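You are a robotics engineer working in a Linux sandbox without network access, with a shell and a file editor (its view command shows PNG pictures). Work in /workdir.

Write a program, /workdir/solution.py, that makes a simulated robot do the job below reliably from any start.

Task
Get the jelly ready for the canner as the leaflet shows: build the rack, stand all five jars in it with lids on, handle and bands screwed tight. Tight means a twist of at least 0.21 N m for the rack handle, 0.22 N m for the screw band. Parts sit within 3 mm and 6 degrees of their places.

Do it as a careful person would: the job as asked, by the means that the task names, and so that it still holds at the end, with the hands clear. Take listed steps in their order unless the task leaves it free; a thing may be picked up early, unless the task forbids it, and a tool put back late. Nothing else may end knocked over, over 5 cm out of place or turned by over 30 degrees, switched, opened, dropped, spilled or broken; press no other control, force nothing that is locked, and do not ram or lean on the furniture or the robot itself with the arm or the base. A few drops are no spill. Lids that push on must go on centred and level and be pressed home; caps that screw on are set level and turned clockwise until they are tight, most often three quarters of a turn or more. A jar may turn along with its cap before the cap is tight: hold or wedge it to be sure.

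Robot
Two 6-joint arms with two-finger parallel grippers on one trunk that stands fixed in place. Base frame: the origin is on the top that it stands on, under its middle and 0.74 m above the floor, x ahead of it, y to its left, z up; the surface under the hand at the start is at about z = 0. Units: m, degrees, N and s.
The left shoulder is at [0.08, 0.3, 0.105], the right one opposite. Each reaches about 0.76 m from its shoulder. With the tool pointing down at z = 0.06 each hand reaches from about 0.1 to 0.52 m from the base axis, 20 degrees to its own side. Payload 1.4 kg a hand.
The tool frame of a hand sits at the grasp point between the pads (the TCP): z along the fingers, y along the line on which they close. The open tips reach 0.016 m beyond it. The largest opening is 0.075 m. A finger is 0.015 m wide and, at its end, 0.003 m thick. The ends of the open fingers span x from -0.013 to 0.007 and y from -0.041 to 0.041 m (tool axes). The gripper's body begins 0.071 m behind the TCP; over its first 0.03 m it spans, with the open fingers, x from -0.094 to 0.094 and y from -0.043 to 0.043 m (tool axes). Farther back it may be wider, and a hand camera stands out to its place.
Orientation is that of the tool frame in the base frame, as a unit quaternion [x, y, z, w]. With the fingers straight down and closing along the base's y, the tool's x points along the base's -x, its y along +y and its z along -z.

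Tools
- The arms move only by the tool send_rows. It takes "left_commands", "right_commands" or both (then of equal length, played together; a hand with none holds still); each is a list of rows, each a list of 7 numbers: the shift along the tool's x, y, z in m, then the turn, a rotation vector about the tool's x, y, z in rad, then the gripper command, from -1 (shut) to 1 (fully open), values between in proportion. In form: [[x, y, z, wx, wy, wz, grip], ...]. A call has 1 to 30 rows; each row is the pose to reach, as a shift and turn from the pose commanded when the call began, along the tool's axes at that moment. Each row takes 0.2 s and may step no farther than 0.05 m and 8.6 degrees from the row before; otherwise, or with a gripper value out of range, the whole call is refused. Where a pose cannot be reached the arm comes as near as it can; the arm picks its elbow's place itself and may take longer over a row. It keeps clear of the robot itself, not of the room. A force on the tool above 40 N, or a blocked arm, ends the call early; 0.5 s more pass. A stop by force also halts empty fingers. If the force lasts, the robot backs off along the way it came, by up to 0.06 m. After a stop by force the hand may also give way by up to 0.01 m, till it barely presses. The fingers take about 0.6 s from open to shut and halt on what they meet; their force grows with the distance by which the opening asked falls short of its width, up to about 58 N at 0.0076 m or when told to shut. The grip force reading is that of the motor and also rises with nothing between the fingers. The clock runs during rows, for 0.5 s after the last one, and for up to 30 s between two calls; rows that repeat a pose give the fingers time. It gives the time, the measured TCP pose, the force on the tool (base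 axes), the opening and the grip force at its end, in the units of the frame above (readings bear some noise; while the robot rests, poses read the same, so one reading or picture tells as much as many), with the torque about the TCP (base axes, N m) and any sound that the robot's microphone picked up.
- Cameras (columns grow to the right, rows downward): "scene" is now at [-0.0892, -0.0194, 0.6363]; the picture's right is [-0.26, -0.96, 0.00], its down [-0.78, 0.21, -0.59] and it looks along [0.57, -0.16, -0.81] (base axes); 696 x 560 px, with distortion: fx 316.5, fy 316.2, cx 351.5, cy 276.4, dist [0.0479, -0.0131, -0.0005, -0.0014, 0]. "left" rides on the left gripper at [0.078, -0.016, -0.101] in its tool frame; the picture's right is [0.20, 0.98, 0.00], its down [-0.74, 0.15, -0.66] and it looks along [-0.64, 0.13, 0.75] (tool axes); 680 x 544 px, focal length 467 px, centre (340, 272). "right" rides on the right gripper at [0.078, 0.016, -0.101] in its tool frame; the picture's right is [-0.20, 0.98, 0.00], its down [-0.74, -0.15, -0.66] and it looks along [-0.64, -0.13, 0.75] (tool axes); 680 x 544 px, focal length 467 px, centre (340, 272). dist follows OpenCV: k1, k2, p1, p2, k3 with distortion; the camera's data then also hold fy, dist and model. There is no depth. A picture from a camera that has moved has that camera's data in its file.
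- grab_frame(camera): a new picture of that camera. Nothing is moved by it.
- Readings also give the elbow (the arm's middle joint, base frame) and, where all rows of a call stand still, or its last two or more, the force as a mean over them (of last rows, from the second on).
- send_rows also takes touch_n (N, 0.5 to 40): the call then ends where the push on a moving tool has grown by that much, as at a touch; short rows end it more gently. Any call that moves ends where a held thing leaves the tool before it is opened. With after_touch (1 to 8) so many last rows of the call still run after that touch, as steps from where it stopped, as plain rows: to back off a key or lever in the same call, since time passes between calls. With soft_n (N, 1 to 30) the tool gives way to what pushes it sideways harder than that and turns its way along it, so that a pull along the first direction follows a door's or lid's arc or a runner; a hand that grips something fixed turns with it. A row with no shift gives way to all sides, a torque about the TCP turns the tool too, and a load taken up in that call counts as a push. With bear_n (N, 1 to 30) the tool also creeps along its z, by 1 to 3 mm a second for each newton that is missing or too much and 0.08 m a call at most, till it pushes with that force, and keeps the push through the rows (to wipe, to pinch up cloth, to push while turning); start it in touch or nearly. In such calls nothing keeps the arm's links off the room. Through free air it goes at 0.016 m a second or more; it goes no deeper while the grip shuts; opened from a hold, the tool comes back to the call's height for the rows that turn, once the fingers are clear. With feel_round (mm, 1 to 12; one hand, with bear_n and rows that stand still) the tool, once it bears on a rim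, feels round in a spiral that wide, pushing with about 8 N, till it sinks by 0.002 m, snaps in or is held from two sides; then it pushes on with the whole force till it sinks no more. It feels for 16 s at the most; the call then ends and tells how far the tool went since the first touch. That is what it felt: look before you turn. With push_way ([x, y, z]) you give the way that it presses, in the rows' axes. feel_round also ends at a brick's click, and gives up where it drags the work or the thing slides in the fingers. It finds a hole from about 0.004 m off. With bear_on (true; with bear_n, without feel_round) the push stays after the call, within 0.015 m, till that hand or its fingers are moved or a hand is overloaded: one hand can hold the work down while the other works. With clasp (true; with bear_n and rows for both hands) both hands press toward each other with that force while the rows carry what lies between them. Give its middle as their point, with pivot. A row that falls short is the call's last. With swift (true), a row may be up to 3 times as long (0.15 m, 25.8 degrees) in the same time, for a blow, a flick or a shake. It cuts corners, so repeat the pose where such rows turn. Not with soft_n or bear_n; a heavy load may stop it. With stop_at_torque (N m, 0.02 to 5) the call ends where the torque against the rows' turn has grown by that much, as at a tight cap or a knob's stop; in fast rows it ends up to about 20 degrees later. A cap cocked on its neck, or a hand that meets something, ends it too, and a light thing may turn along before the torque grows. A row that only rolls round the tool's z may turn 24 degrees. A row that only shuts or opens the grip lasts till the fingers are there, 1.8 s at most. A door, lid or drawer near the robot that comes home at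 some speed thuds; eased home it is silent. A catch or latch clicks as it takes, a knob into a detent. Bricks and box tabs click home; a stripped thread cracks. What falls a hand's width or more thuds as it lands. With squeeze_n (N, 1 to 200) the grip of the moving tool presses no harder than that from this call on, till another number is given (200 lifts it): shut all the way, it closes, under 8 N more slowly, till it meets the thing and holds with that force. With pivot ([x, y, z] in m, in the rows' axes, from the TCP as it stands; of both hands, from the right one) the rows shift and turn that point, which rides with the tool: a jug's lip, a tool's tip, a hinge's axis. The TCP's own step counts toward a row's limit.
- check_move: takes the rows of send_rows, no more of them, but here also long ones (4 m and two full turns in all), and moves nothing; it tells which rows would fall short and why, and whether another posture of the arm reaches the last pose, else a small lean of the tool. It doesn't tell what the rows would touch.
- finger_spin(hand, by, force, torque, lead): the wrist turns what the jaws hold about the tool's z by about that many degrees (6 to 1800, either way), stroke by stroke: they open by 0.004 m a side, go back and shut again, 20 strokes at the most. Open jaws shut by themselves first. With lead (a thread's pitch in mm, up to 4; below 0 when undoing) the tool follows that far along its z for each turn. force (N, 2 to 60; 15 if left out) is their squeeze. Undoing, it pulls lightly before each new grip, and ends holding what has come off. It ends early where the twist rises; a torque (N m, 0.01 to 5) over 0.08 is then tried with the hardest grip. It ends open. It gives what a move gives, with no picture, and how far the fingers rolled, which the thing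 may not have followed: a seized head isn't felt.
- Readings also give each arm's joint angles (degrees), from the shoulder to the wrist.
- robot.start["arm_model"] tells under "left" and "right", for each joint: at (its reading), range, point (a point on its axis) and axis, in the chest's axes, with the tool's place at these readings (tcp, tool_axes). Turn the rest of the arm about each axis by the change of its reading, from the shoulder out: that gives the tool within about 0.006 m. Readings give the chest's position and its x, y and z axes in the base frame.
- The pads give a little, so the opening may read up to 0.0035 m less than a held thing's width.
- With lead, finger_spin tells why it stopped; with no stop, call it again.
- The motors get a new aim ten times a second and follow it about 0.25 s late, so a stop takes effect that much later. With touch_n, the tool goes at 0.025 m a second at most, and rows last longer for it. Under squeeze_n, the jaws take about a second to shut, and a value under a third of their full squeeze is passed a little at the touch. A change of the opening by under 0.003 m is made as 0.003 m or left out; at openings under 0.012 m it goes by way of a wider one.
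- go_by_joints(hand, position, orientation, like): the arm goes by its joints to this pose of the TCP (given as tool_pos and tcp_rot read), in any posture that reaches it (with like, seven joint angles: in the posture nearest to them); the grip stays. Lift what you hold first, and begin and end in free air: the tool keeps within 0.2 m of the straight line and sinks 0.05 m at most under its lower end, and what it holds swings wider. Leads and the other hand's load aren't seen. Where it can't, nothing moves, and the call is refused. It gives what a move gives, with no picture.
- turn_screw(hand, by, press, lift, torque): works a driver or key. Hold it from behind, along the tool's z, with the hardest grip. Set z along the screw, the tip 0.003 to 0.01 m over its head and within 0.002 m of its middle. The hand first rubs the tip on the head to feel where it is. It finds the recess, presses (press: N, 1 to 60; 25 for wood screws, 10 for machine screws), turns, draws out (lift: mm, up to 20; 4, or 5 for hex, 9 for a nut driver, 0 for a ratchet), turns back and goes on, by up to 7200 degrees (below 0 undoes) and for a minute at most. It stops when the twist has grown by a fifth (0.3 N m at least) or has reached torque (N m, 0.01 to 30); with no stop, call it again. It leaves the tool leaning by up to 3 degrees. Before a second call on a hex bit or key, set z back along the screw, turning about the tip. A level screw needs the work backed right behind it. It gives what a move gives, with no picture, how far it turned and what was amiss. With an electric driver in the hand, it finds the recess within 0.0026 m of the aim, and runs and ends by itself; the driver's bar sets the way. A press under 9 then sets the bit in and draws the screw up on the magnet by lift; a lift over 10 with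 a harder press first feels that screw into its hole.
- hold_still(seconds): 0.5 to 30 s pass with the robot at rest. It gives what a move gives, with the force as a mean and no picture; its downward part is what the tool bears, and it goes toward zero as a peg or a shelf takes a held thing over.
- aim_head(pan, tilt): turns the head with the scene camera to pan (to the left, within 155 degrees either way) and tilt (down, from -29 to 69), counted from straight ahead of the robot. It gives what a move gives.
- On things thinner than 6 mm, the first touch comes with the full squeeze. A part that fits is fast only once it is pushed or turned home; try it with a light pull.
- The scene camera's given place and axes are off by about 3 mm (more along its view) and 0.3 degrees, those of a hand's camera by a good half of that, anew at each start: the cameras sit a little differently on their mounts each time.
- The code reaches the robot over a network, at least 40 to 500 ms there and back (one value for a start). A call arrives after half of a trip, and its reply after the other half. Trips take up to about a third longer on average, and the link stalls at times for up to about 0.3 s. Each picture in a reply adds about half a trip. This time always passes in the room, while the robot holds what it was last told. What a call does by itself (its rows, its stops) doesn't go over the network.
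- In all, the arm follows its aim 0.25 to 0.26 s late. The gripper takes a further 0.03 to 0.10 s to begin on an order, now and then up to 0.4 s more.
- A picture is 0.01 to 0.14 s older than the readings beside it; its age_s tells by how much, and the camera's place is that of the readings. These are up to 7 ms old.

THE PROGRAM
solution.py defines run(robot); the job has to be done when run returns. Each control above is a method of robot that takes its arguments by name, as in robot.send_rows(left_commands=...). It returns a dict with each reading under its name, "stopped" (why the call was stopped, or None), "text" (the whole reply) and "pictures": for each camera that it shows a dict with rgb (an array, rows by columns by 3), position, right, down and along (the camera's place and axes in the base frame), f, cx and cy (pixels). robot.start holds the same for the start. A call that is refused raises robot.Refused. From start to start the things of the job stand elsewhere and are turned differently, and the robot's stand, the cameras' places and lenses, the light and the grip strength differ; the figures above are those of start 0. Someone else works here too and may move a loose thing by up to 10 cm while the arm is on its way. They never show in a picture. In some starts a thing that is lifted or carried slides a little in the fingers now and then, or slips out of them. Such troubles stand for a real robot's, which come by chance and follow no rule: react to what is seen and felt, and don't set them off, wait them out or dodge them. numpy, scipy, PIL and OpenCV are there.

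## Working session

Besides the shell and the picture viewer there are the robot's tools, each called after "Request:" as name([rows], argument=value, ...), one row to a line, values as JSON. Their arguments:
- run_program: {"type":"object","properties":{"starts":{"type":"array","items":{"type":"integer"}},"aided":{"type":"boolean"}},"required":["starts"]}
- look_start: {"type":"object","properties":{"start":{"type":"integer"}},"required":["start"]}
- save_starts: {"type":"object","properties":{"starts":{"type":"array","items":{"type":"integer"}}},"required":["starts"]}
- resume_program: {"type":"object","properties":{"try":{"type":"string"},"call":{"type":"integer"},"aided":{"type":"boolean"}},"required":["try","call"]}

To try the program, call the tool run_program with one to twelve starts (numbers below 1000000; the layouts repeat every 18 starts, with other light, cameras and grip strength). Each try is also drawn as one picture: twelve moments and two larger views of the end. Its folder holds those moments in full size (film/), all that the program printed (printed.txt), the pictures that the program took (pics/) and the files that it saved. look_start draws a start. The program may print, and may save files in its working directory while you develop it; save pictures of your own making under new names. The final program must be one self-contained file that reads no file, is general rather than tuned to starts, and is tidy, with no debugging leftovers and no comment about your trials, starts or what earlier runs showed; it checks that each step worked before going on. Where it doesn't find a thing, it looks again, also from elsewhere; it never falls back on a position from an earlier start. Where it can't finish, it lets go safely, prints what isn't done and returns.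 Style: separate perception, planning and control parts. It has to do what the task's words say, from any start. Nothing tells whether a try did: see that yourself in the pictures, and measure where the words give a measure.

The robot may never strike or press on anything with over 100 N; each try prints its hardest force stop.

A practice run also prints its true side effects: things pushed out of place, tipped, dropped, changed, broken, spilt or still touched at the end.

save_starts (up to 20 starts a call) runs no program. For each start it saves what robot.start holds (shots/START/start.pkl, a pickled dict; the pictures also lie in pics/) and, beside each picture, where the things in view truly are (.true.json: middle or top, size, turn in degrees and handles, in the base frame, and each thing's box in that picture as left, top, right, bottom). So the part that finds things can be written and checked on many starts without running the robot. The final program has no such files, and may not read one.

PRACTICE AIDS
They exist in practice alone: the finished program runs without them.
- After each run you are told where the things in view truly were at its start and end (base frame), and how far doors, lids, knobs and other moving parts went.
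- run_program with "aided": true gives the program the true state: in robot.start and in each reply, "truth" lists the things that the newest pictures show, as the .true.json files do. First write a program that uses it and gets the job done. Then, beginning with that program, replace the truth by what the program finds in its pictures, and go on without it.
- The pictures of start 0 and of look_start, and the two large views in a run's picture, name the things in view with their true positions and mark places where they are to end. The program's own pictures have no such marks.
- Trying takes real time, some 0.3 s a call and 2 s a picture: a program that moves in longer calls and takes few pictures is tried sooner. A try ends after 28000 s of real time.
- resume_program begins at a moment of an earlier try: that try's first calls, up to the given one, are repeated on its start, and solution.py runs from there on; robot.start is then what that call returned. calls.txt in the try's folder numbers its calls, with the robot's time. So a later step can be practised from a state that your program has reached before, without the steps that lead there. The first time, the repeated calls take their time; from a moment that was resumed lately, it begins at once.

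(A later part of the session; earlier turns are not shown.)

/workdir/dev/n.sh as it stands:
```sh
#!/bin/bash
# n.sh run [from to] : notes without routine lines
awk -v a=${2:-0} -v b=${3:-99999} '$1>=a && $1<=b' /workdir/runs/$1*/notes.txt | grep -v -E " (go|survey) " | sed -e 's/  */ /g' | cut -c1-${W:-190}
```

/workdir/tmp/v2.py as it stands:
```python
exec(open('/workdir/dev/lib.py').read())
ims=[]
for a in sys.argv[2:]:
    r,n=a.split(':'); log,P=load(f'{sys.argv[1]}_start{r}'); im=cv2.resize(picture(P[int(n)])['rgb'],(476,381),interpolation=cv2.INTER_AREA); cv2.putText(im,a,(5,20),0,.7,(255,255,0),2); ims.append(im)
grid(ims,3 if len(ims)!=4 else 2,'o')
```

```bash
cd /workdir; W=190 dev/n.sh 049_start162 | awk '/INJECT/{f=1} f' | grep -v ' go ' | head -90
```

```text
 575 #301 p69 INJECT jar (321,-110,48.5 t1)
 581 #303 p69 SETBACK injected drop follow:3295 < drive:2322 < go:2453 < aim_at:2612 < offer:2707 < put_in:2729 < install:2971 < attempt:3164
 600 #309 p71 plate n=32 moved=(-0.1 0.0 -0.2|0.0 -0.1 0.1)
 620 #326 p78 fallen jar spot=[313.4 -124.9 35.7] (322,-122,12.3 t21) fit=0.43 share=0.74 over=False T[jel -6,-5 z13 y-112 t42]
 620 #326 p78 fallen jar spot=[316.2 -125.8 43.9] (307,-142,64.9 t140) fit=0.59 share=0.80 over=False T[jel -5,-12 z13 y-112 t42]
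 654 #329 p78 HOP jar left grip2 lean-90 from (307,-142,64.9 t140) to None (191,-103,26.0 t90) cost 21.6 q[-49 31 -2 -60 42 53]
 679 #332 p79 locate jar fit=0.55 (307,-146,64.1 t138) moved=(0.5 -3.3 -0.8|1.6 -0.4 3.1) T[jel -5,-9 z13 y-112 t42]
 681 #334 p80 locate jar fit=0.48 (307,-145,64.0 t138) moved=(-0.1 0.3 -0.1|0.4 -0.1 0.1) T[jel -5,-10 z13 y-112 t42]
 685 #336 p80 shut width=51.20 miss=(-0.0 -0.7 0.9|-0.3 0.1 -0.3) moved=(-0.8 -1.1 0.4|0.3 -0.1 0.3)
 694 #340 p81 in hand jar fit=0.43 moved=(1.2 0.2 -0.4|-0.0 0.7 -0.3)
 694 #340 p81 in hand jar fit=0.43 moved=(1.4 0.2 -0.5|-0.0 0.8 -0.4)
 699 #342 p81 set down (189,-102,26.0 t90) T[jel +14,+1 z-2 y-81 t89]
 702 #346 p82 HOP jar left grip0 lean30 from (495,14,8.0 t0) to 1 (313,-125,6.0 t0) cost 1.6 q[-34 38 -21 -46 -2 -3]
 710 #350 p83 locate jar fit=0.72 (496,12,9.5 t0) moved=(0.9 -2.0 1.5|0.2 -0.1 0.0) T[jel -1,-1 z8 y158 t0]
 712 #352 p84 locate jar fit=0.68 (496,11,8.5 t0) moved=(-0.0 -0.5 -1.0|-0.1 -0.1 0.0) T[jel -1,-1 z8 y158 t0]
 718 #355 p84 shut width=42.20 miss=(0.8 1.3 -0.6|-0.0 0.1 0.3) moved=(0.6 -1.1 3.1|-0.2 -0.3 -0.0)
 723 #359 p85 in hand jar fit=0.63 moved=(-0.4 0.0 -1.4|-0.0 0.0 0.0)
 723 #359 p85 plate n=18 moved=(2.8 -0.8 0.3|-0.1 0.2 0.1)
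 723 #359 p85 aim miss=(4.1 -2.1 -0.0|-0.3 -0.0 0.1)
 725 #361 p86 in hand jar fit=0.61 moved=(0.1 -0.0 -0.1|0.0 0.0 -0.0)
 725 #361 p86 rack fit=0.65 moved=(-2.5 -0.8 -0.1|0.1 0.1 -0.0)
 725 #361 p86 aim miss=(-2.3 0.2 -0.0|-0.1 0.1 0.1)
 727 #362 p86 trim n=1 miss=[0.15 0.41]
 731 #363 p86 lowered sunk=8.07 off=[-0.81 1.51] T[jel -2,+1 z26 y105 t2]
 734 #365 p86 slid above=0.50
 738 #369 p87 plate n=27 moved=(0.4 0.4 -0.2|0.0 -0.0 0.0)
 738 #369 p87 racked fit=0.63 moved=(1.0 -0.4 1.0|-0.1 -0.0 -0.0)
 738 #369 p87 SEATED jar place=1 off=(0.7 -0.8 1.0|-0.1 0.0 -0.0) T[jel -1,-2 z6 y104 t0] T[pla +8,-67 z0 y8 t0]
 738 #370 p88 HOP jar right grip0 lean40 from (472,118,8.0 t0) to 2 (258,-180,6.0 t0) cost 1.8 q[ 46 45 -30 -55 4 5]
 760 #375 p89 locate jar fit=0.77 (475,115,8.9 t0) moved=(2.9 -2.5 0.9|-0.1 0.2 -0.0) T[jel -3,-0 z8 y-90 t0]
 762 #377 p90 locate jar fit=0.73 (474,116,9.2 t0) moved=(-0.5 0.3 0.3|-0.3 0.1 -0.0) T[jel -2,-1 z8 y-90 t0]
 767 #380 p90 shut width=42.20 miss=(-0.1 0.2 0.7|0.0 -0.0 0.1) moved=(1.1 0.1 0.1|0.1 -0.1 -0.1)
 778 #385 p91 in hand jar fit=0.62 moved=(-0.4 0.2 0.2|-0.1 0.2 0.1)
 778 #385 p91 rack fit=0.56 moved=(1.3 2.2 0.1|-0.0 -0.1 0.1)
 778 #385 p91 aim miss=(2.2 5.3 0.0|0.5 -0.5 0.1)
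 780 #387 p92 in hand jar fit=0.62 moved=(-0.5 -0.1 0.3|0.1 -0.4 -0.1)
 780 #387 p92 rack fit=0.55 moved=(-0.1 -0.6 -0.2|-0.0 -0.0 -0.0)
 780 #387 p92 aim miss=(2.0 2.5 0.0|0.5 0.0 0.2)
 782 #389 p93 in hand jar fit=0.62 moved=(-0.5 0.1 0.7|-0.0 -0.1 0.0)
 782 #389 p93 rack fit=0.57 moved=(-1.8 -0.8 -0.3|-0.3 0.5 -0.2)
 782 #389 p93 aim miss=(-1.0 0.8 0.0|-0.1 -0.1 -0.4)
 787 #392 p93 trim n=3 miss=[0.32 -0.54]
 790 #393 p93 lowered sunk=9.46 off=[-1.48 -1.47] T[jel -2,-2 z24 y-135 t2]
 793 #395 p93 slid above=0.59
 797 #399 p94 rack fit=0.57 moved=(-0.3 -0.2 -0.2|-0.5 0.3 -0.5)
 797 #399 p94 racked fit=0.66 moved=(-0.5 0.4 0.2|-0.1 0.1 0.0)
 797 #399 p94 SEATED jar place=2 off=(-0.3 0.6 0.2|-0.1 0.1 0.0) T[jel -0,-1 z6 y-134 t0] T[pla +65,-14 z0 y8 t0]
 797 #400 p95 HOP jar right grip0 lean40 from (397,205,8.0 t0) to 3 (290,-248,6.0 t0) cost 2.1 q[ 56 52 -42 -50 -3 -3]
 805 #402 p96 locate jar fit=0.78 (401,204,8.8 t0) moved=(3.4 -1.3 0.8|-0.1 -0.0 -0.0) T[jel -4,-1 z8 y-90 t0]
 807 #404 p97 locate jar fit=0.70 (400,205,9.2 t0) moved=(-0.6 0.8 0.4|-0.1 -0.0 0.0) T[jel -3,-2 z8 y-90 t0]
 812 #407 p97 shut width=42.60 miss=(1.2 0.7 0.9|0.1 -0.1 -0.1) moved=(1.6 1.9 0.1|0.4 -0.4 -0.0)
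 826 #413 p98 in hand jar fit=0.61 moved=(-0.8 -0.2 0.3|0.3 -0.7 -0.2)
 826 #413 p98 rack fit=0.57 moved=(0.5 1.8 1.9|-0.0 -0.0 0.7)
 826 #413 p98 aim miss=(2.2 0.6 0.0|-0.3 1.2 0.8)
 831 #416 p98 trim n=3 miss=[0.02 0.75]
 834 #417 p98 lowered sunk=10.70 off=[-1.92 -0.92] T[jel -2,-4 z24 y-105 t2]
 837 #419 p98 slid above=0.63
 841 #423 p99 rack fit=0.55 moved=(-0.2 0.5 1.2|-0.1 0.1 0.0)
 841 #423 p99 racked fit=0.64 moved=(0.0 0.1 1.4|-0.0 0.0 -0.0)
 841 #423 p99 SEATED jar place=3 off=(0.1 0.1 1.4|0.0 0.0 -0.0) T[jel -0,-2 z6 y-104 t0] T[pla +31,+54 z0 y8 t0]
 841 #424 p100 HOP jar right grip1 lean52 from (471,205,8.0 t0) to None (355,-448,8.0 t0) cost 4.7 q[ 51 54 -32 -73 1 1]
 860 #427 p101 locate jar fit=0.74 (476,203,9.4 t1) moved=(5.1 -2.4 1.4|0.1 -0.5 0.0) T[jel -4,+0 z8 y-90 t0]
 862 #429 p102 locate jar fit=0.69 (476,204,9.4 t1) moved=(-0.0 0.8 0.0|0.3 -0.6 0.0) T[jel -4,-1 z8 y-90 t0]
 867 #432 p102 shut width=51.20 miss=(1.7 -0.7 -0.3|0.2 -0.1 -0.1) moved=(0.2 -0.2 -0.1|0.0 0.0 0.0)
 879 #436 p103 in hand jar fit=0.50 moved=(-0.6 0.0 -0.7|0.2 0.8 -0.3)
 879 #436 p103 in hand jar fit=0.50 moved=(-0.6 -0.0 -0.7|0.2 0.8 -0.3)
 884 #438 p103 set down (356,-448,9.7 t0) T[jel +2,-1 z8 y-170 t0]
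 888 #442 p104 HOP jar right grip0 lean0 from (355,-448,8.0 t0) to 4 (368,-236,6.0 t0) cost 0.0 q[-27 23 -1 -22 0 3]
 895 #445 p105 locate jar fit=0.73 (355,-447,8.8 t0) moved=(0.4 0.5 0.8|0.3 -0.1 -0.0) T[jel +2,-2 z8 y-170 t0]
 897 #447 p106 locate jar fit=0.73 (356,-448,9.1 t1) moved=(0.7 -0.6 0.4|0.3 -0.4 -0.0) T[jel +1,-1 z8 y-170 t0]
 901 #449 p106 shut width=42.20 miss=(0.4 -1.3 -1.3|-0.2 -0.1 -0.1) moved=(1.0 0.2 -0.2|-0.1 -0.2 0.1)
 907 #453 p107 in hand jar fit=0.74 moved=(0.3 0.2 -0.2|-0.0 -0.0 0.0)
 907 #453 p107 rack fit=0.65 moved=(-0.5 -2.2 -0.5|-0.1 0.1 -0.7)
 907 #453 p107 aim miss=(-0.2 -2.4 0.0|-0.2 -0.2 -0.7)
 917 #459 p107 trim n=6 miss=[-0.21 -0.23]
 921 #460 p107 lowered sunk=8.81 off=[-0.92 0.87] T[jel -1,-0 z24 y-133 t2]
 924 #462 p107 slid above=1.67
 928 #466 p108 rack fit=0.48 moved=(1.5 1.5 0.8|0.2 0.0 -0.3)
 928 #466 p108 racked fit=0.71 moved=(-0.0 -0.0 0.6|0.2 0.0 0.0)
 928 #466 p108 SEATED jar place=4 off=(-0.0 -0.0 0.6|0.2 -0.1 0.0) T[jel +1,-3 z6 y-135 t0] T[pla -46,+44 z0 y8 t0]
 928 #467 p109 HOP jar right grip0 lean-60 from (191,-103,26.0 t90) to None (400,-388,8.0 t0) cost 6.1 q[ 81 -25 56 -46 28 80]
 949 #470 p110 locate jar fit=0.44 (191,-99,24.9 t90) moved=(0.2 3.3 -1.1|-0.0 -0.3 -0.6) T[jel +14,-3 z-2 y-90 t90]
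 952 #472 p111 locate jar fit=0.46 (192,-99,25.6 t90) moved=(0.3 -0.1 0.7|-0.0 -0.0 0.1) T[jel +13,-3 z-2 y-90 t90]
 959 #475 p111 shut width=0.00 miss=(-1.2 -0.2 0.8|0.3 -0.1 -0.0) moved=(0.1 0.9 1.9|0.4 -0.0 0.2)
 959 #475 p111 SETBACK the fingers missed the jar close_on:2484 < seize:2491 < take:2517 < install:2963 < attempt:3164
 978 #481 p113 rack fit=0.60 moved=(-0.7 0.2 0.3|-0.3 0.2 0.7)
 978 #482 p114 HOP jar right grip0 lean-60 from (192,-99,25.6 t90) to None (400,-388,8.0 t0) cost 8.2 q[ 82 -23 55 -46 29 81]
 1010 #484 p115 locate jar fit=0.45 (194,-97,24.5 t90) moved=(2.0 2.3 -1.1|0.0 0.0 -0.6) T[jel +14,-4 z-5 y-91 t90]
 1012 #486 p116 locate jar fit=0.46 (194,-97,25.1 t90) moved=(0.4 -0.1 0.6|-0.0 0.0 0.1) T[jel +14,-3 z-5 y-91 t90]
 1018 #488 p116 shut width=0.00 miss=(1.4 -0.3 -1.3|-0.5 0.1 -0.2) moved=(-0.8 0.1 -0.3|-0.1 0.4 0.4)
```

```bash
cd /workdir; W=190 dev/n.sh 049_start162 1018 2200 | grep -v ' go ' | head -70; python3 tmp/v2.py 049 162:110 162:111 162:115 162:116
```

```text
 1018 #488 p116 shut width=0.00 miss=(1.4 -0.3 -1.3|-0.5 0.1 -0.2) moved=(-0.8 0.1 -0.3|-0.1 0.4 0.4)
 1018 #488 p116 SETBACK the fingers missed the jar close_on:2484 < seize:2491 < take:2517 < install:2963 < attempt:3164
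 1037 #494 p118 rack fit=0.59 moved=(0.3 -0.4 0.4|-0.4 0.2 -0.0)
 1037 #495 p119 HOP jar right grip2 lean-45 from (194,-97,25.1 t90) to None (460,-418,8.0 t0) cost 7.9 q[ 82 -30 67 -63 42 81]
 1070 #497 p120 locate jar fit=0.29 (210,-90,29.3 t89) moved=(16.0 7.0 4.2|-0.0 0.8 1.7) T[jel +4,-5 z-5 y-97 t90]
 1073 #500 p121 locate jar fit=0.28 (210,-93,27.7 t88) moved=(-0.4 -2.7 -1.6|0.0 1.5 -1.9) T[jel +4,-4 z-5 y-97 t90]
 1079 #503 p121 shut width=51.20 miss=(-0.5 -0.4 -0.5|-0.2 0.2 0.1) moved=(-0.2 0.2 0.5|0.1 -0.0 0.1)
 1090 #507 p122 in hand jar fit=0.28 moved=(0.7 -0.1 4.3|1.3 0.8 1.2)
 1090 #507 p122 in hand jar fit=0.21 moved=(-6.9 0.3 6.6|0.0 -8.6 0.0)
 1095 #509 p122 set down (462,-417,13.5 t1) T[jel +3,-2 z8 y-53 t176]
 1099 #513 p123 HOP jar right grip0 lean10 from (460,-418,8.0 t0) to 0 (382,-161,6.0 t0) cost 0.2 q[-16 33 -17 -26 1 3]
 1106 #516 p124 locate jar fit=0.32 (470,-423,9.3 t0) moved=(9.9 -5.6 1.3|-0.5 -0.1 0.0) T[jel -6,+4 z8 y-53 t180]
 1108 #518 p125 locate jar fit=0.34 (471,-420,9.7 t0) moved=(1.3 2.9 0.4|-0.2 0.2 -0.0) T[jel -7,+1 z8 y-53 t180]
 1112 #520 p125 shut width=50.60 miss=(-1.4 0.3 -0.2|0.0 0.1 -0.1) moved=(-0.2 -0.4 -0.1|-0.3 0.2 -0.0)
 1112 #520 p125 SETBACK the fingers missed the jar close_on:2484 < seize:2491 < take:2517 < install:2963 < attempt:3164
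 1128 #527 p127 rack fit=0.60 moved=(-0.0 -0.6 0.1|-0.5 0.2 -0.1)
 1128 #528 p128 HOP jar right grip0 lean10 from (471,-420,9.7 t0) to 0 (382,-162,6.0 t0) cost 1.4 q[-16 36 -23 -24 1 3]
 1146 #530 p129 locate jar fit=0.33 (471,-419,11.0 t1) moved=(0.2 0.9 1.2|-0.0 -1.0 0.0) T[jel -6,+0 z8 y-53 t180]
 1148 #532 p130 locate jar fit=0.32 (471,-420,10.7 t0) moved=(-0.7 -1.2 -0.3|-0.1 -0.1 0.0) T[jel -6,+1 z8 y-53 t180]
 1152 #534 p130 shut width=50.40 miss=(0.5 0.7 0.8|-0.1 0.0 0.0) moved=(-0.1 -0.4 -0.4|-0.0 0.1 -0.0)
 1152 #534 p130 SETBACK the fingers missed the jar close_on:2484 < seize:2491 < take:2517 < install:2963 < attempt:3164
 1169 #541 p132 rack fit=0.59 moved=(0.2 0.2 0.3|-0.5 0.2 0.0)
 1169 #542 p133 HOP jar right grip0 lean10 from (471,-420,10.7 t0) to 0 (382,-161,6.0 t0) cost 2.6 q[-16 36 -23 -23 1 3]
 1188 #544 p134 locate jar fit=0.35 (471,-419,11.1 t1) moved=(0.3 1.4 0.5|-0.1 -1.0 0.0) T[jel -5,-0 z8 y-53 t180]
 1190 #546 p135 locate jar fit=0.32 (472,-420,12.0 t1) moved=(0.6 -0.7 0.9|-0.7 0.1 -0.0) T[jel -7,+0 z8 y-53 t180]
 1194 #548 p135 shut width=50.40 miss=(-0.3 0.4 0.5|-0.3 -0.1 0.1) moved=(-0.1 -0.1 -0.7|0.1 0.1 0.0)
 1194 #548 p135 SETBACK the fingers missed the jar close_on:2484 < seize:2491 < take:2517 < install:2963 < attempt:3164
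 1211 #555 p137 rack fit=0.60 moved=(0.2 0.4 0.5|-0.4 0.1 0.0)
 1250 #571 p145 fallen jar spot=[465.5 -417.2 40.9] (464,-417,69.1 t179) fit=0.72 share=0.85 over=False T[jel +1,-2 z8 y-53 t180]
 1277 #572 p145 SETBACK no jar is within reach install:2959 < attempt:3164
 1285 #575 p147 rack fit=0.60 moved=(-0.2 0.2 0.4|-0.4 0.2 0.0)
 1285 #576 p148 HOP lid right grip0 lean-0 from (322,29,19.0 t0) to 4 (368,-237,68.0 t0) cost 0.2 q[ 46 41 -20 -21 0 56]
 1304 #578 p149 locate lid fit=0.87 (324,29,18.2 t1) moved=(2.5 0.0 -0.8|0.3 0.5 -0.0) T[lid -2,-2 z17 y-90 t0]
 1306 #580 p150 locate lid fit=0.81 (326,29,18.2 t0) moved=(1.2 -0.5 0.0|0.1 0.2 -0.0) T[lid -4,-2 z17 y-90 t0]
 1310 #582 p150 shut width=42.80 miss=(0.3 1.4 0.9|-0.1 -0.2 -0.1) moved=(0.9 -0.8 -3.1|0.0 0.1 0.3)
 1314 #586 p150 shut width=42.80 miss=(0.6 -0.2 -3.3|-0.4 0.1 -0.1) moved=(0.1 0.0 -0.0|0.0 -0.0 -0.0)
 1321 #590 p151 in hand lid fit=0.75 moved=(0.6 -0.0 -0.2|0.0 0.4 -0.0)
 1321 #590 p151 racked fit=0.73 moved=(0.9 -1.7 0.6|0.2 0.1 0.0)
 1321 #590 p151 aim miss=(2.3 -2.1 0.0|0.3 -0.3 0.1)
 1322 #592 p152 in hand lid fit=0.79 moved=(0.1 0.0 -0.1|-0.1 0.0 0.0)
 1322 #592 p152 racked fit=0.67 moved=(-0.0 -0.1 0.3|0.2 -0.0 0.0)
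 1322 #592 p152 aim miss=(-1.1 -1.0 0.0|0.2 0.1 -0.2)
 1326 #594 p152 trim n=2 miss=[0.35 0.10]
 1329 #595 p152 lowered sunk=-3.82 off=[0.25 0.28] T[lid -0,-2 z73 y-73 t0]
 1336 #600 p152 pinched w=42.60 z=-4.40 T[lid -1,-2 z66 y-73 t0]
 1339 #604 p153 racked fit=0.85 moved=(-0.8 -0.3 -1.8|0.1 0.4 0.0)
 1339 #604 p153 SEATED lid place=4 off=(-0.9 0.1 -1.8|0.3 0.3 0.0) T[lid -1,-2 z66 y-73 t0] T[jel -0,-2 z6 y-135 t0]
 1339 #605 p154 HOP lid right grip0 lean10 from (396,30,19.0 t0) to 1 (315,-125,68.0 t0) cost 0.4 q[ 44 49 -34 -25 1 4]
 1344 #607 p155 locate lid fit=0.83 (401,29,18.8 t0) moved=(4.3 -0.7 -0.2|0.3 -0.0 -0.0) T[lid -4,-2 z17 y-90 t0]
 1346 #609 p156 locate lid fit=0.70 (400,29,19.2 t0) moved=(-0.5 0.6 0.4|0.4 -0.2 0.0) T[lid -3,-2 z17 y-90 t0]
 1350 #611 p156 shut width=42.40 miss=(-0.5 1.3 1.3|-0.2 0.0 0.2) moved=(-0.2 -1.1 -4.7|-0.1 0.2 -0.0)
 1354 #614 p156 shut width=42.80 miss=(-0.6 0.8 0.1|-0.2 0.2 0.1) moved=(0.9 -0.1 1.1|0.0 -0.1 -0.0)
 1360 #617 p157 in hand lid fit=0.90 moved=(0.1 0.1 -0.6|-0.1 0.0 0.0)
 1360 #617 p157 racked fit=0.71 moved=(-0.8 -0.7 0.4|0.1 0.1 0.0)
 1360 #617 p157 aim miss=(-1.2 -0.4 0.0|0.2 -0.1 -0.2)
 1365 #620 p157 trim n=3 miss=[0.45 -0.02]
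 1368 #621 p157 lowered sunk=0.09 off=[-0.59 0.69] T[lid -1,-3 z68 y-64 t1]
 1374 #626 p157 pinched w=42.60 z=-3.85 T[lid -1,-2 z66 y-64 t0]
 1378 #630 p158 racked fit=0.88 moved=(0.7 0.6 -1.0|0.0 -0.1 -0.0)
 1378 #630 p158 SEATED lid place=1 off=(0.8 0.2 -1.0|-0.0 -0.1 -0.0) T[lid -1,-2 z66 y-64 t0] T[jel -1,-3 z6 y104 t0]
 1378 #631 p159 HOP lid right grip0 lean-10 from (322,117,19.0 t0) to 3 (292,-247,68.0 t0) cost 1.6 q[ 66 48 -29 -21 10 -104]
 1384 #633 p160 locate lid fit=0.91 (325,117,18.4 t0) moved=(3.3 0.3 -0.6|-0.4 -0.1 -0.0) T[lid -3,-2 z17 y-90 t0]
 1386 #635 p161 locate lid fit=0.89 (324,118,18.1 t0) moved=(-0.9 0.4 -0.3|-0.1 0.1 0.0) T[lid -2,-3 z17 y-90 t0]
 1390 #637 p161 shut width=42.40 miss=(-0.9 1.4 0.4|-0.0 -0.0 -0.1) moved=(1.4 -1.3 -3.1|-0.2 0.0 0.2)
 1396 #641 p161 shut width=42.60 miss=(-0.3 0.4 -4.5|-0.0 0.0 0.0) moved=(-0.2 0.1 0.0|-0.0 0.0 0.1)
 1410 #646 p162 in hand lid fit=0.84 moved=(-0.9 -0.0 -0.1|0.0 -0.2 0.0)
 1410 #646 p162 racked fit=0.63 moved=(-0.1 0.4 0.9|0.1 -0.1 0.0)
 1410 #646 p162 aim miss=(-1.1 0.1 0.0|0.1 0.8 0.0)
 1413 #648 p162 trim n=2 miss=[-0.05 0.21]
 1416 #649 p162 lowered sunk=-4.26 off=[0.47 1.10] T[lid +0,-1 z74 y27 t0]
```

View /workdir/tmp/o.png

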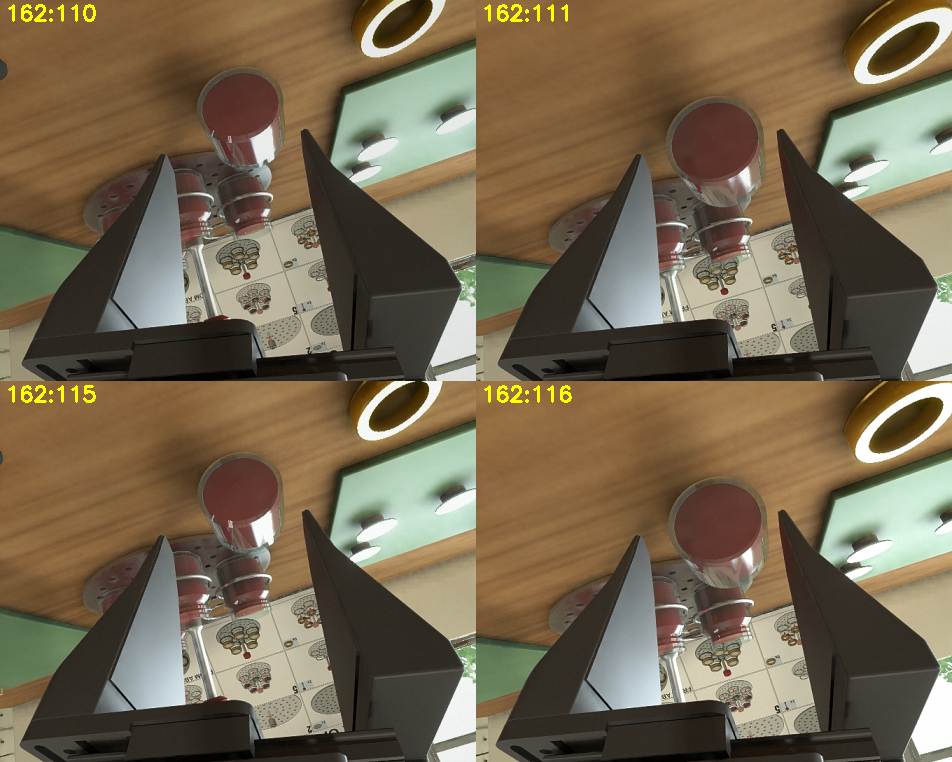

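```bash
cd /workdir; W=170 dev/n.sh 049_start166 | grep -E 'INJECT|SETBACK|fallen|HOP jar|HOP sealed|locate jar|locate sealed' | awk '/INJECT/{f=1} f' | head -50; grep -n "true\|truly" -i runs/049*166*/printed.txt 2>/dev/null | head -3; ls
```

```text
 556 #315 p65 INJECT jar (265,-94,87.6 t5)
 561 #317 p65 SETBACK injected drop follow:3295 < drive:2322 < go:2453 < aim_at:2612 < offer:2707 < put_in:2729 < install:2971 < attempt:3164
 804 #419 p107 HOP jar right grip0 lean30 from (486,39,8.0 t0) to 1 (299,-146,6.0 t0) cost 1.6 q[ 38 45 -33 -42 -1 -1]
 814 #423 p108 locate jar fit=0.67 (490,37,9.0 t1) moved=(3.8 -2.2 1.0|0.2 -0.5 -0.0) T[jel -2,-1 z8 y109 t0]
 816 #425 p109 locate jar fit=0.69 (489,37,9.5 t0) moved=(-0.4 0.3 0.5|0.3 -0.4 0.0) T[jel -2,-1 z8 y109 t0]
 851 #446 p113 HOP jar left grip0 lean-20 from (494,237,8.0 t0) to 4 (389,-60,6.0 t0) cost 1.9 q[-22 37 -17 -20 -20 88]
 872 #451 p114 locate jar fit=0.73 (497,239,8.9 t0) moved=(2.6 1.7 0.9|0.2 0.2 0.0) T[jel +0,-3 z8 y167 t0]
 874 #453 p115 locate jar fit=0.76 (497,239,8.8 t0) moved=(0.1 -0.3 -0.0|0.0 0.1 -0.0) T[jel +0,-3 z8 y167 t0]
 969 #517 p126 HOP jar left grip2 lean10 from (500,117,8.0 t0) to None (160,-23,0.0 t0) cost 5.8 q[-22 51 -38 -22 0 -2]
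 991 #520 p127 locate jar fit=0.73 (495,117,8.7 t0) moved=(-5.0 -0.2 0.7|0.1 -0.2 0.0) T[jel -1,-3 z8 y-90 t0]
 994 #522 p128 locate jar fit=0.70 (496,117,8.2 t1) moved=(0.6 -0.6 -0.6|-0.1 -0.5 0.0) T[jel -1,-3 z8 y-90 t0]
 1018 #537 p130 HOP jar right grip0 lean0 from (160,-23,0.0 t0) to 2 (363,-181,6.0 t0) cost 0.2 q[ 70 16 10 -26 0 0]
 1042 #544 p131 locate jar fit=0.70 (160,-22,1.0 t0) moved=(-0.1 1.0 1.0|-0.1 -0.1 -0.0) T[jel -3,-2 z0 y-140 t0]
 1043 #546 p132 locate jar fit=0.68 (160,-22,1.7 t0) moved=(0.1 0.3 0.7|0.0 -0.2 -0.0) T[jel -3,-2 z0 y-140 t0]
 1071 #563 p135 HOP jar left grip1 lean10 from (494,117,8.0 t0) to None (190,-53,0.0 t0) cost 3.3 q[-23 49 -39 -20 0 -3]
 1101 #567 p136 locate jar fit=0.15 (512,120,9.9 t0) moved=(18.5 3.1 1.9|0.0 0.3 -0.0) T[jel -126,-180 z6 y-20 t0]
 1101 #567 p136 SETBACK the jar is not where it was take:2505 < install:2963 < attempt:3164
 1363 #697 p188 SETBACK no jar is within reach install:2959 < attempt:3164
 1658 #835 p243 SETBACK no jar is within reach install:2959 < attempt:3164
 1912 #964 p296 SETBACK no jar is within reach install:2959 < attempt:3164
 2128 #1072 p342 SETBACK no jar is within reach install:2959 < attempt:3164
 2382 #1204 p395 SETBACK no jar is within reach install:2959 < attempt:3164
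 2575 #1306 p417 INJECT lid (315,46,123.8 t3)
 2580 #1308 p417 SETBACK injected drop follow:3295 < drive:2322 < go:2453 < aim_at:2612 < offer:2707 < put_in:2729 < install:2971 < attempt:3164
 2646 #1332 p426 fallen lid spot=[312.5 46.6 11.0] (311,47,15.6 t22) fit=0.71 share=0.97 over=False T[lid -0,-1 z3 y-120 t22]
 2814 #1429 p446 locate sealed jar fit=0.61 (311,-72,8.5 t1) moved=(-0.8 0.1 2.5|0.8 -0.2 0.0) T[jel -2,-0 z6 y155 t0]
 3033 #1570 p470 locate sealed jar fit=0.67 (363,-185,6.2 t0) moved=(1.4 -0.3 0.2|0.2 -0.1 -0.0) T[jel -1,+0 z6 y78 t0]
 3239 #1695 p492 locate sealed jar fit=0.61 (388,-62,7.4 t0) moved=(-0.4 1.8 1.4|0.1 -0.2 -0.0) T[jel -1,-0 z6 y-41 t0]
 3503 #1844 p520 locate sealed jar fit=0.57 (298,-145,6.4 t0) moved=(0.1 -0.7 0.4|0.2 -0.2 0.0) T[jel -2,+0 z6 y78 t0]
 3512 #1848 p520 INJECT sealed jar (286,-127,99.5 t20)
 3518 #1850 p520 SETBACK injected drop follow:3295 < drive:2322 < go:2453 < tighten_band:3071 < attempt:3164
 3560 #1869 p528 fallen sealed jar spot=[298.2 -146.6 38.8] (303,-146,14.9 t11) fit=0.33 share=0.41 over=False T[jel +0,-12 z7 y88 t37]
 3560 #1869 p528 fallen sealed jar spot=[304.2 -151.6 56.5] (290,-141,29.5 t38) fit=0.68 share=0.68 over=False T[jel -4,+0 z7 y88 t37]
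 3598 #1871 p528 HOP sealed jar right grip0 lean60 from (290,-141,29.5 t38) to None (355,-338,8.0 t0) cost 9.4 q[ 18 -18 45 -62 -10 27]
 3620 #1874 p529 locate sealed jar fit=0.59 (288,-142,29.3 t37) moved=(-1.7 -0.8 -0.2|-0.4 -0.7 -0.7) T[jel -1,+1 z7 y88 t37]
 3622 #1876 p530 locate sealed jar fit=0.60 (289,-142,29.4 t36) moved=(0.9 0.4 0.1|-0.4 -0.8 -0.8) T[jel -2,+1 z7 y88 t37]
 3629 #1881 p530 SETBACK the right arm was stopped: stopped in row 5 (right hand): the held thing left the tool; the commanded pose is now the measured one send:2264 < fo
 3671 #1900 p538 fallen sealed jar spot=[298.2 -147.2 38.8] (294,-142,8.5 t13) fit=0.39 share=0.39 over=False T[jel +2,-2 z10 y88 t23]
 3671 #1900 p538 fallen sealed jar spot=[303.6 -149.4 53.7] (293,-144,24.9 t22) fit=0.74 share=0.69 over=False T[jel -3,+0 z10 y88 t23]
 3706 #1902 p538 HOP sealed jar right grip0 lean-30 from (293,-144,24.9 t22) to 1 (298,-147,6.0 t0) cost 6.6 q[ 41 -6 30 -31 6 -114]
 3734 #1906 p539 locate sealed jar fit=0.73 (294,-145,27.9 t22) moved=(0.7 -1.0 3.1|-0.1 0.0 0.8) T[jel -4,+1 z10 y88 t23]
 3735 #1908 p540 locate sealed jar fit=0.82 (294,-146,27.2 t22) moved=(-0.6 -0.7 -0.7|-0.2 0.1 1.6) T[jel -3,+1 z10 y88 t23]
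 3772 #1929 p544 locate sealed jar fit=0.59 (297,-145,7.1 t1) moved=(0.4 -0.6 1.1|0.3 -0.6 0.0) T[jel -2,+0 z6 y105 t0]
 3846 #1974 p551 HOP jar right grip0 lean-30 from (483,-598,0.0 t0) to 3 (421,-130,6.0 t0) cost 5.6 q[-49 49 -31 -24 -29 103]
 3859 #1978 p552 locate jar fit=0.27 (486,-588,0.1 t1) moved=(2.6 10.1 0.1|0.3 -0.5 0.0) T[jel -120,+405 z6 y77 t0]
 3859 #1978 p552 SETBACK the jar is not where it was take:2505 < install:2963 < attempt:3164
 4099 #2098 p602 SETBACK no jar is within reach install:2959 < attempt:3164
 4315 #2207 p648 SETBACK no jar is within reach install:2959 < attempt:3164
 4347 #2216 p652 HOP jar right grip0 lean20 from (481,-599,0.0 t0) to None (475,-233,0.0 t0) cost 4.9 q[-35 50 -43 -27 2 4]
 4368 #2218 p653 locate jar fit=0.22 (486,-611,1.5 t1) moved=(5.6 -11.7 1.5|-0.7 0.7 -0.0) T[jel -122,+427 z6 y77 t0]
__pycache__
dev
pics
runs
shots
solution.py
start0
tmp
```

```bash
cd /workdir; cat tmp/v2.py; W=200 dev/n.sh 049_start166 556 810 | cut -c1-200 | head -40; python3 tmp/v2.py 049 166:66 166:67 166:68 166:69 166:70 166:71
```

```text
exec(open('/workdir/dev/lib.py').read())
ims=[]
for a in sys.argv[2:]:
    r,n=a.split(':'); log,P=load(f'{sys.argv[1]}_start{r}'); im=cv2.resize(picture(P[int(n)])['rgb'],(476,381),interpolation=cv2.INTER_AREA); cv2.putText(im,a,(5,20),0,.7,(255,255,0),2); ims.append(im)
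grid(ims,3 if len(ims)!=4 else 2,'o')
 556 #315 p65 INJECT jar (265,-94,87.6 t5)
 561 #317 p65 SETBACK injected drop follow:3295 < drive:2322 < go:2453 < aim_at:2612 < offer:2707 < put_in:2729 < install:2971 < attempt:3164
 580 #324 p67 plate n=29 moved=(2.4 -1.9 0.4|-0.0 -0.1 -0.2)
 804 #419 p107 HOP jar right grip0 lean30 from (486,39,8.0 t0) to 1 (299,-146,6.0 t0) cost 1.6 q[ 38 45 -33 -42 -1 -1]
```

View /workdir/tmp/o.png

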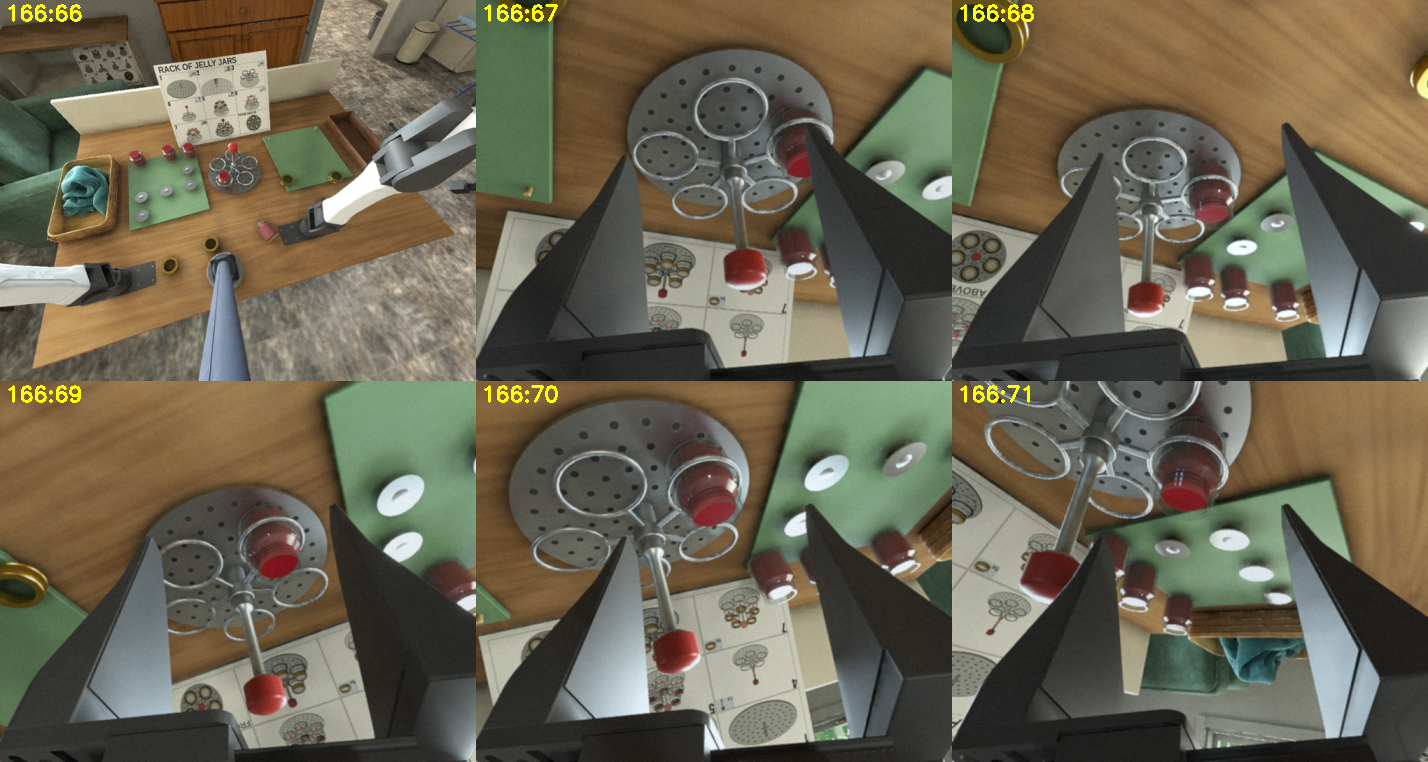

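```bash
cd /workdir; cat dev/lib.py | head -80; cat dev/src/24_survey.py; cat tmp/ff.py
```

```text
import sys, glob, os, pickle, cv2, numpy as np
np.set_printoptions(precision=3,suppress=True,linewidth=190)
exec(''.join(open(f).read() for f in sorted(glob.glob('/workdir/dev/src/*.py'))))
def load(run):
    run=sorted(glob.glob(f'/workdir/runs/{run}*'))[0]
    log=pickle.load(open(run+'/log.pkl','rb'))
    fs=sorted([f for f in glob.glob(f'{run}/pics/*.png') if not os.path.basename(f).startswith('000_')],key=lambda f:int(os.path.basename(f).split('_')[0]))
    pics=[e for e in log if 'pic' in e]
    fs=fs[len(fs)-len(pics):]
    for e,f in zip(pics,fs):
        e['cam']=list(e['pic'])[0]; e['p']=e['pic'][e['cam']]; e['file']=f
    return log,[None]+pics
def picture(e): return dict(e['p'],rgb=cv2.imread(e['file'])[:,:,::-1].copy())
def view_of(e):
    v=View(picture(e),e['state'][e['cam']]['cam'] if e['cam']!='scene' and 'state' in e else None)
    return v
def grid(ims,cols,out):
    ims=list(ims)
    while len(ims)%cols: ims.append(np.zeros_like(ims[0]))
    cv2.imwrite(f'/workdir/tmp/{out}.png',np.vstack([np.hstack(ims[i:i+cols]) for i in range(0,len(ims),cols)])[:,:,::-1])
def show(v,items,Z=3,S=110,c=None,asp=.7):
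    P=[trace(v,sh,F)[1] for sh,F in items]; c=np.vstack(P).mean(0).round() if c is None else np.array(c)
    im=cv2.warpAffine(v.rgb,np.array([[Z,0,-Z*(c[0]-S)+(Z-1)/2],[0,Z,-Z*(c[1]-S*asp)+(Z-1)/2]],float),(int(2*S*Z),int(2*asp*S*Z)),flags=cv2.INTER_CUBIC)
    for px,col in zip(P,((0,0,255),(0,255,0),(255,0,255),(0,255,255))*9):
        for p in px: cv2.circle(im,tuple(((p-(c-(S,S*asp)))*Z+(Z-1)/2).round().astype(int)),2 if Z>2 else 1,col,-1)
    return im
def hview(e):
    v=view_of(e); st=e['state'][e['cam']]; hide_hand(v,st['tool'],st['width']); return v,st['tool']
def world_of(e):
    w=World(); d=e['world']; K={k.name:k for k in KINDS+(SEALED_JAR,)}
    w.mats,w.leaflet,w.rack,w.cloth,w.pucks=d['mats'],d['leaflet'],d['rack'],d['cloth'],d['pucks']
    w.loose=[Part(K[n],F,s) for n,F,s in d['loose']]; w.ghosts=[Part(K[n],F,s) for n,F,s in d['ghosts']]
    w.placed={(K[n],p):F for (n,p),F in d['placed'].items()}; w.tight={(K[n],p) for n,p in d['tight']}; w.sealed=d.get('sealed',set()); w.upset={K[n] for n in d.get('upset',())}
    return w
def note(*a,**k): pass
def loose_of(w,kind,near=None):
    ps=[p for p in w.loose if p.kind is kind]
    return ps[0] if near is None else min(ps,key=lambda p:distance(p.middle,near))
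def tru(e,name): return [(t['centre'],t['yaw'],t['tilt']) for t in e['truth'] if name in t['name']]
def model_of(e,side):
    st=e['state'][side]; vals=np.r_[st['values'],np.zeros(21)][:21]; vals[6:12]=0
    m=ArmModel(side,inverse(st['tool'])@st['cam'],np.radians([0,25,-14.5,-10.3,0,0]),vals)
    m.stand=st['tool']@inverse(forward(side,st['q']))
    return m
# ---------------------------------------------------------------------------
# Perception: the table as the head camera shows it
# ---------------------------------------------------------------------------

MAT_TOP = 0.008
MAT_CORNERS = np.array([(-0.15, -0.136, 0), (0.15, -0.136, 0), (0.15, 0.136, 0), (-0.15, 0.136, 0)])
STRIP_CORNERS = np.array([(-0.15, 0.185, 0), (0.17, 0.185, 0), (0.17, 0.4, 0), (-0.15, 0.4, 0)])    # beside a mat
LEAFLET_CORNERS = np.array([(0.13, 0.209, 0.22), (0, 0.209, 0.003), (0, -0.209, 0.003), (0.13, -0.209, 0.22)])
MAT = Lines((MAT_CORNERS[k - 1], MAT_CORNERS[k], 40) for k in range(4))
LEAFLET = Lines((LEAFLET_CORNERS[k], LEAFLET_CORNERS[k + 1], 40) for k in range(3))
LEVEL = np.array([0.01, 0.01, 1e-4, 1e-4, 1e-4, 0.04])    # spread of a thing that can only slide and turn


class Overview:
    """A picture from the head, redrawn as plans of the table: one for each colour and height."""

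    CELL = 0.0025
    GRID = np.stack(np.meshgrid(np.arange(-0.04, 0.72, CELL), np.arange(-0.85, 0.85, CELL), [0.0], indexing='ij'),
                    -1)[:, :, 0]

    def __init__(self, view):
        self.view = view
        self.pixels = lru_cache(4)(lambda height: view.project(Overview.GRID + height * UP).astype(np.float32))

    def plan(self, colour, height, unseen=0.0):
        """How much of a colour shows at each spot of that height."""
        pixels = self.pixels(round(height, 3))
        return np.where(self.view.shows(pixels), sample(self.view.shares[colour], pixels), np.float32(unseen))

    def patch(self, colour, height, length, width, ahead=0.0):
        """A colour's mean share in a rectangle round each spot, or round a spot that lies farther ahead."""
        mean = cv2.blur(self.plan(colour, height, unseen=0.4), (round(width / self.CELL), round(length / self.CELL)))
        return np.roll(mean, -round(ahead / self.CELL), 0)

    def peaks(self, score, apart, count):
        """The cells of the highest scores that are not too near each other."""
        size = 2 * round(apart / self.CELL) + 1
        cells = np.argwhere((score == cv2.dilate(score, np.ones((size, size), np.uint8))) & (score > 0.01))
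        return [tuple(cell) for cell in cells[np.argsort(-score[tuple(cells.T)])[:count]]]

    def best_fits(self, shape, score, height, count):
        fits = [fit_outline(self.view, shape, [pose(place=self.GRID[cell] + height * UP)], LEVEL, 0.01)
                for cell in self.peaks(score, 0.08, count)]
        return [frame for frame, fit in sorted(fits, key=second, reverse=True) if fit > 0.35]

    def find_mats(self):
        score = self.patch('mat', MAT_TOP, 0.3, 0.27) - self.patch('mat', MAT_TOP, 0.34, 0.31)
        return self.best_fits(MAT, score * (score > 0.06), MAT_TOP, 2)

    def find_leaflet(self):
        score = (self.patch('steel', 0.017, 0.02, 0.42, 0.01) - self.patch('steel', 0, 0.02, 0.42, -0.01)
                 - 0.6 * self.patch('steel', 0.017, 0.02, 0.48, 0.01))
        score[-20:] = 0
        return self.best_fits(LEAFLET, score, 0, 1)

    def find_plate(self):
        score = self.patch('steel', PLATE_TOP, 0.17, 0.17) - 1.3 * self.patch('steel', PLATE_TOP, 0.27, 0.27)
        return self.best_fits(PLATE, score, 0, 3)[:1]

    def candidates(self, kind, rests, zone, count):
        """Poses within the zone at which a kind's marks show best, each with how well they do."""
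        @cache
        def contrast(colour, height, size):
            plan = self.plan(colour, height)
            near, far = (cv2.GaussianBlur(plan, (0, 0), sigma / self.CELL) for sigma in (0.7 * size, 2.5 * size))
            return near - 1.2 * far

        def score(rest):
            by_colour = {}
            for colour, point, size in kind.marks:
                x, y, z = apply(rest, point)
                plan, cells = contrast(colour, round(z + MAT_TOP / 2, 3), size), np.rint(np.divide((x, y), self.CELL))
                by_colour.setdefault(colour, []).append(np.roll(plan, -cells.astype(int), (0, 1)))
            means = np.maximum([np.mean(plans, 0) for plans in by_colour.values()], 0)
            return means.prod(0) ** (1 / len(means)) * zone

        best, which = np.zeros(zone.shape), np.zeros(zone.shape, int)
        for k, scores in enumerate(map(score, rests)):
            best, which = np.maximum(best, scores), np.where(scores > best, k, which)
        return [(shifted(rests[which[cell]], self.GRID[cell]), best[cell]) for cell in self.peaks(best, 0.03, count)]


def hide_robot(view, arms):
    """Masks the mast, the arms and the plates that they stand on."""
    view.hide(tube_points((0, 0, -0.02), (0, 0, 0.06), 0.06))
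    view.hide(tube_points((0, 0, 0), (-0.12, 0, 0.45), 0.028))
    for arm in arms:
        view.hide(BASES[arm.side] + box_points((-0.04, -0.105, 0), (0.04, 0.105, 0.01), 1))
        for link, points in zip(arm.model.links(arm.q), (COLUMN, UPPER_ARM, FOREARM, WRIST)):
            view.hide(apply(link, points))
        view.hide(apply(arm.tool, hand_points(arm.side, FULL_OPENING)))


exec(open('/workdir/dev/lib.py').read())
import time
K={k.name[:3]:k for k in KINDS+(SEALED_JAR,)}
def views_upto(P,n):
    es=[]; k=n
    while k>0 and P[k]['cam']==P[n]['cam'] and len(es)<7 and P[k]['state'][P[k]['cam']]['width']>0.07: es.append(P[k]); k-=1
    vs=[hview(e)[0] for e in es]; wood=np.median([view_of(e).wood for e in [e for e in P[1:] if e['cam']==P[n]['cam']][:5]],0)
    for v in vs: v.wood=wood
    return vs
def note(*a,**k):
    if a[0]!='fallen': return
    kind,F=k['truth']; c=Part(kind,F).middle; nm={'jar':'jelly','sealed jar':'jelly'}.get(kind.name,kind.name)
    ts=sorted([t for t in TR if nm in t['name']],key=lambda t:distance(t['centre'],c))[:1]
    print('   spot',k['spot'].round(),'mid',(c*1e3).round(),'t%.0f'%np.degrees(np.arccos(F[2,2])),'fit %.2f share %.2f'%(k['fit'],k['share']),'OVER'*k['over'],[((np.array(t['centre'])-c)*1e3).round().tolist()+[round(t['tilt'])] for t in ts])
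    global LAST; LAST=F
if __name__=='__main__':
  ims=[]
  for a in sys.argv[1:]:
    r,s,n,kn=a.split(':'); log,P=load(f'{r}_start{s}'); n=int(n); vs=views_upto(P,n); w=world_of(P[n]); TR=sum([P[k]['truth'] or [] for k in range(n,n-5,-1)],[])
    w.loose=[p for p in w.loose if p.kind is not K[kn] or not (w.in_rack(p.middle) or abs(p.frame[2,3]-.02)<1e-6)]; t=time.time(); print(a,len(vs),'open',w.open_places(K[kn]),[round(K[kn].paint.share(vs,w.rack@w.seat(K[kn],p)),2) for p in w.open_places(K[kn])] if kn in ('jar','sea') else ''); LAST=None; p=find_fallen(vs,w,K[kn],w.rack[:3,3]); print('   ->',p is not None,'%.0fs'%(time.time()-t))
    if p is not None:
        for v in sorted(vs,key=lambda v:-len(trace(v,p.kind.shape,p.frame)[0]))[:2]: ims.append(show(v,[(p.kind.shape,p.frame)],1,140))
  if ims: grid(ims,4,'o')
```

```bash
cd /workdir; cat dev/watch.py | head -120; cat dev/n.sh
```

```text
# ---- development only ----
import pickle, time, traceback
np.set_printoptions(precision=2, suppress=True, linewidth=220)
TRUE_NAMES = {'jar': 'jelly', 'sealed jar': 'jelly'}
class Watch:
    log = []; truth = []; t = 0; ncall = 0; npic = 0; job = None; lines = []; t0 = time.time(); marks = []; t0sim = 0; span = 4200; most = 14
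def _fmt(k, v):
    if k in ('truth', 'truth2'):
        kind, F = v; name = kind if isinstance(kind, str) else TRUE_NAMES.get(kind.name, kind.name)
        c = F[:3, 3] if isinstance(kind, str) else Part(kind, F).middle
        ts = sorted([t for t in Watch.truth if name in t['name']], key=lambda t: distance(t['centre'], c))[:1]
        return ''.join('T[%s %+.0f,%+.0f z%.0f y%d t%d]' % (name[:3], *((np.array(t['centre']) - c)[:2] * 1e3), 1e3 * t['foot_top_z'][0], t['yaw'], t['tilt']) for t in ts)
    if k == 'hop':
        held = inverse(v.tool) @ v.frame
        return '%s grip%d lean%.0f from %s to %s %s cost %.1f q%s' % (v.side, v.part.kind.grips.index(v.grip), np.degrees(np.arctan2(-held[0, 2], -held[2, 2])), _fmt('', v.frame), v.spot.place, _fmt('', v.spot.frame), v.cost, np.degrees(solve_joints(v.side, v.tool)).round().astype(int))
    if k == 'world':
        return ' '.join('%s%s(%.0f,%.0f)' % (p.kind.name[0], ('' if p.upright else '_') + '?' * p.doubtful, *p.middle[:2] * 1e3) for p in v.loose)
    if k == 'trace': return ' < '.join('%s:%d' % (f.name, f.lineno) for f in traceback.extract_tb(__import__('sys').exc_info()[2])[::-1])
    if isinstance(v, np.ndarray) and v.shape == (4, 4): return '(%.0f,%.0f,%.1f t%.0f)' % (*v[:3, 3] * 1e3, np.degrees(np.arccos(np.clip(v[2, 2], -1, 1))))
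    if isinstance(v, np.ndarray) and v.shape == (6,) and k in ('moved', 'miss', 'off'): return '%s=(%.1f %.1f %.1f|%.1f %.1f %.1f)' % (k, *v[:3] * 1e3, *np.degrees(v[3:]))
    if isinstance(v, np.ndarray): return '%s=[%s]' % (k, ' '.join(('%.1f' if np.abs(v).max() > 2 else '%.2f') % x for x in v.ravel()))
    return '%s=%.2f' % (k, v) if isinstance(v, float) else '%s=%s' % (k, v)
def note(*words, **kw):
    line = '%5.0f #%d p%d ' % (Watch.t, Watch.ncall, Watch.npic) + ' '.join(words) + ' ' + ' '.join(_fmt(k, v) for k, v in kw.items())
    Watch.lines.append(line)
    if Watch.job:
        with open('notes.txt', 'a') as f: f.write(line + '\n')
def dump_world(w):
    P = lambda p: (p.kind.name, p.frame.copy(), p.sure)
    return dict(mats=w.mats, leaflet=w.leaflet, rack=w.rack, cloth=w.cloth, pucks=list(w.pucks), loose=[P(p) for p in w.loose], ghosts=[P(p) for p in w.ghosts],
                placed={(k.name, p): f for (k, p), f in w.placed.items()}, tight={(k.name, p) for k, p in w.tight}, sealed=set(w.sealed), upset={k.name for k in w.upset})
class Cap(Exception): pass
class Spy:
    def __init__(s, robot): s._r = robot; s.start = robot.start; s.Refused = robot.Refused
    def __getattr__(s, name):
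        f = getattr(s._r, name)
        def g(**kw):
            if Watch.t - Watch.t0sim > Watch.span or Watch.job.setbacks > Watch.most: raise Cap()
            r = f(**kw); Watch.ncall += 1; Watch.t = r.get('t', Watch.t)
            if r.get('truth') is not None: Watch.truth = r['truth']
            if r.get('sound'): note('SOUND', str(r['sound']))
            for l in r.get('text', '').split('\n'):
                if 'short by' in l or 'out of reach' in l or 'itself' in l: note('SHORT', l[:260])
            if r.get('pictures'):
                Watch.npic += 1; job = Watch.job
                Watch.log.append(dict(npic=Watch.npic, ncall=Watch.ncall, t=Watch.t, truth=r.get('truth'), pic={c: {k: v for k, v in p.items() if k != 'rgb'} for c, p in r['pictures'].items()}, world=dump_world(job.world),
                    state={side: dict(tool=h.tool, q=h.q, cam=h.tool @ h.model.mount, width=h.width, values=h.model.values, cargo=h.cargo and (h.cargo.kind.name, h.cargo.frame.copy(), h.cargo.kind is SEALED_JAR)) for side, h in job.hands.items()}))
                if Watch.npic % 20 == 0: pickle.dump(Watch.log, open('log.pkl', 'wb'))
            return r
        return g
def watch(job):
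    Watch.job = job; job.link.robot = Spy(job.link.robot)
_run = run
def run(robot):
    try: _run(robot)
    except Cap: print('CAP', Watch.job.world.undone())
    finally:
        pickle.dump(Watch.log, open('log.pkl', 'wb')); print('t=%.0f calls=%d pics=%d real=%.0f cpu=%.0f' % (Watch.t, Watch.ncall, Watch.npic, time.time() - Watch.t0, time.process_time()))
#!/bin/bash
# n.sh run [from to] : notes without routine lines
awk -v a=${2:-0} -v b=${3:-99999} '$1>=a && $1<=b' /workdir/runs/$1*/notes.txt | grep -v -E " (go|survey) " | sed -e 's/  */ /g' | cut -c1-${W:-190}
```

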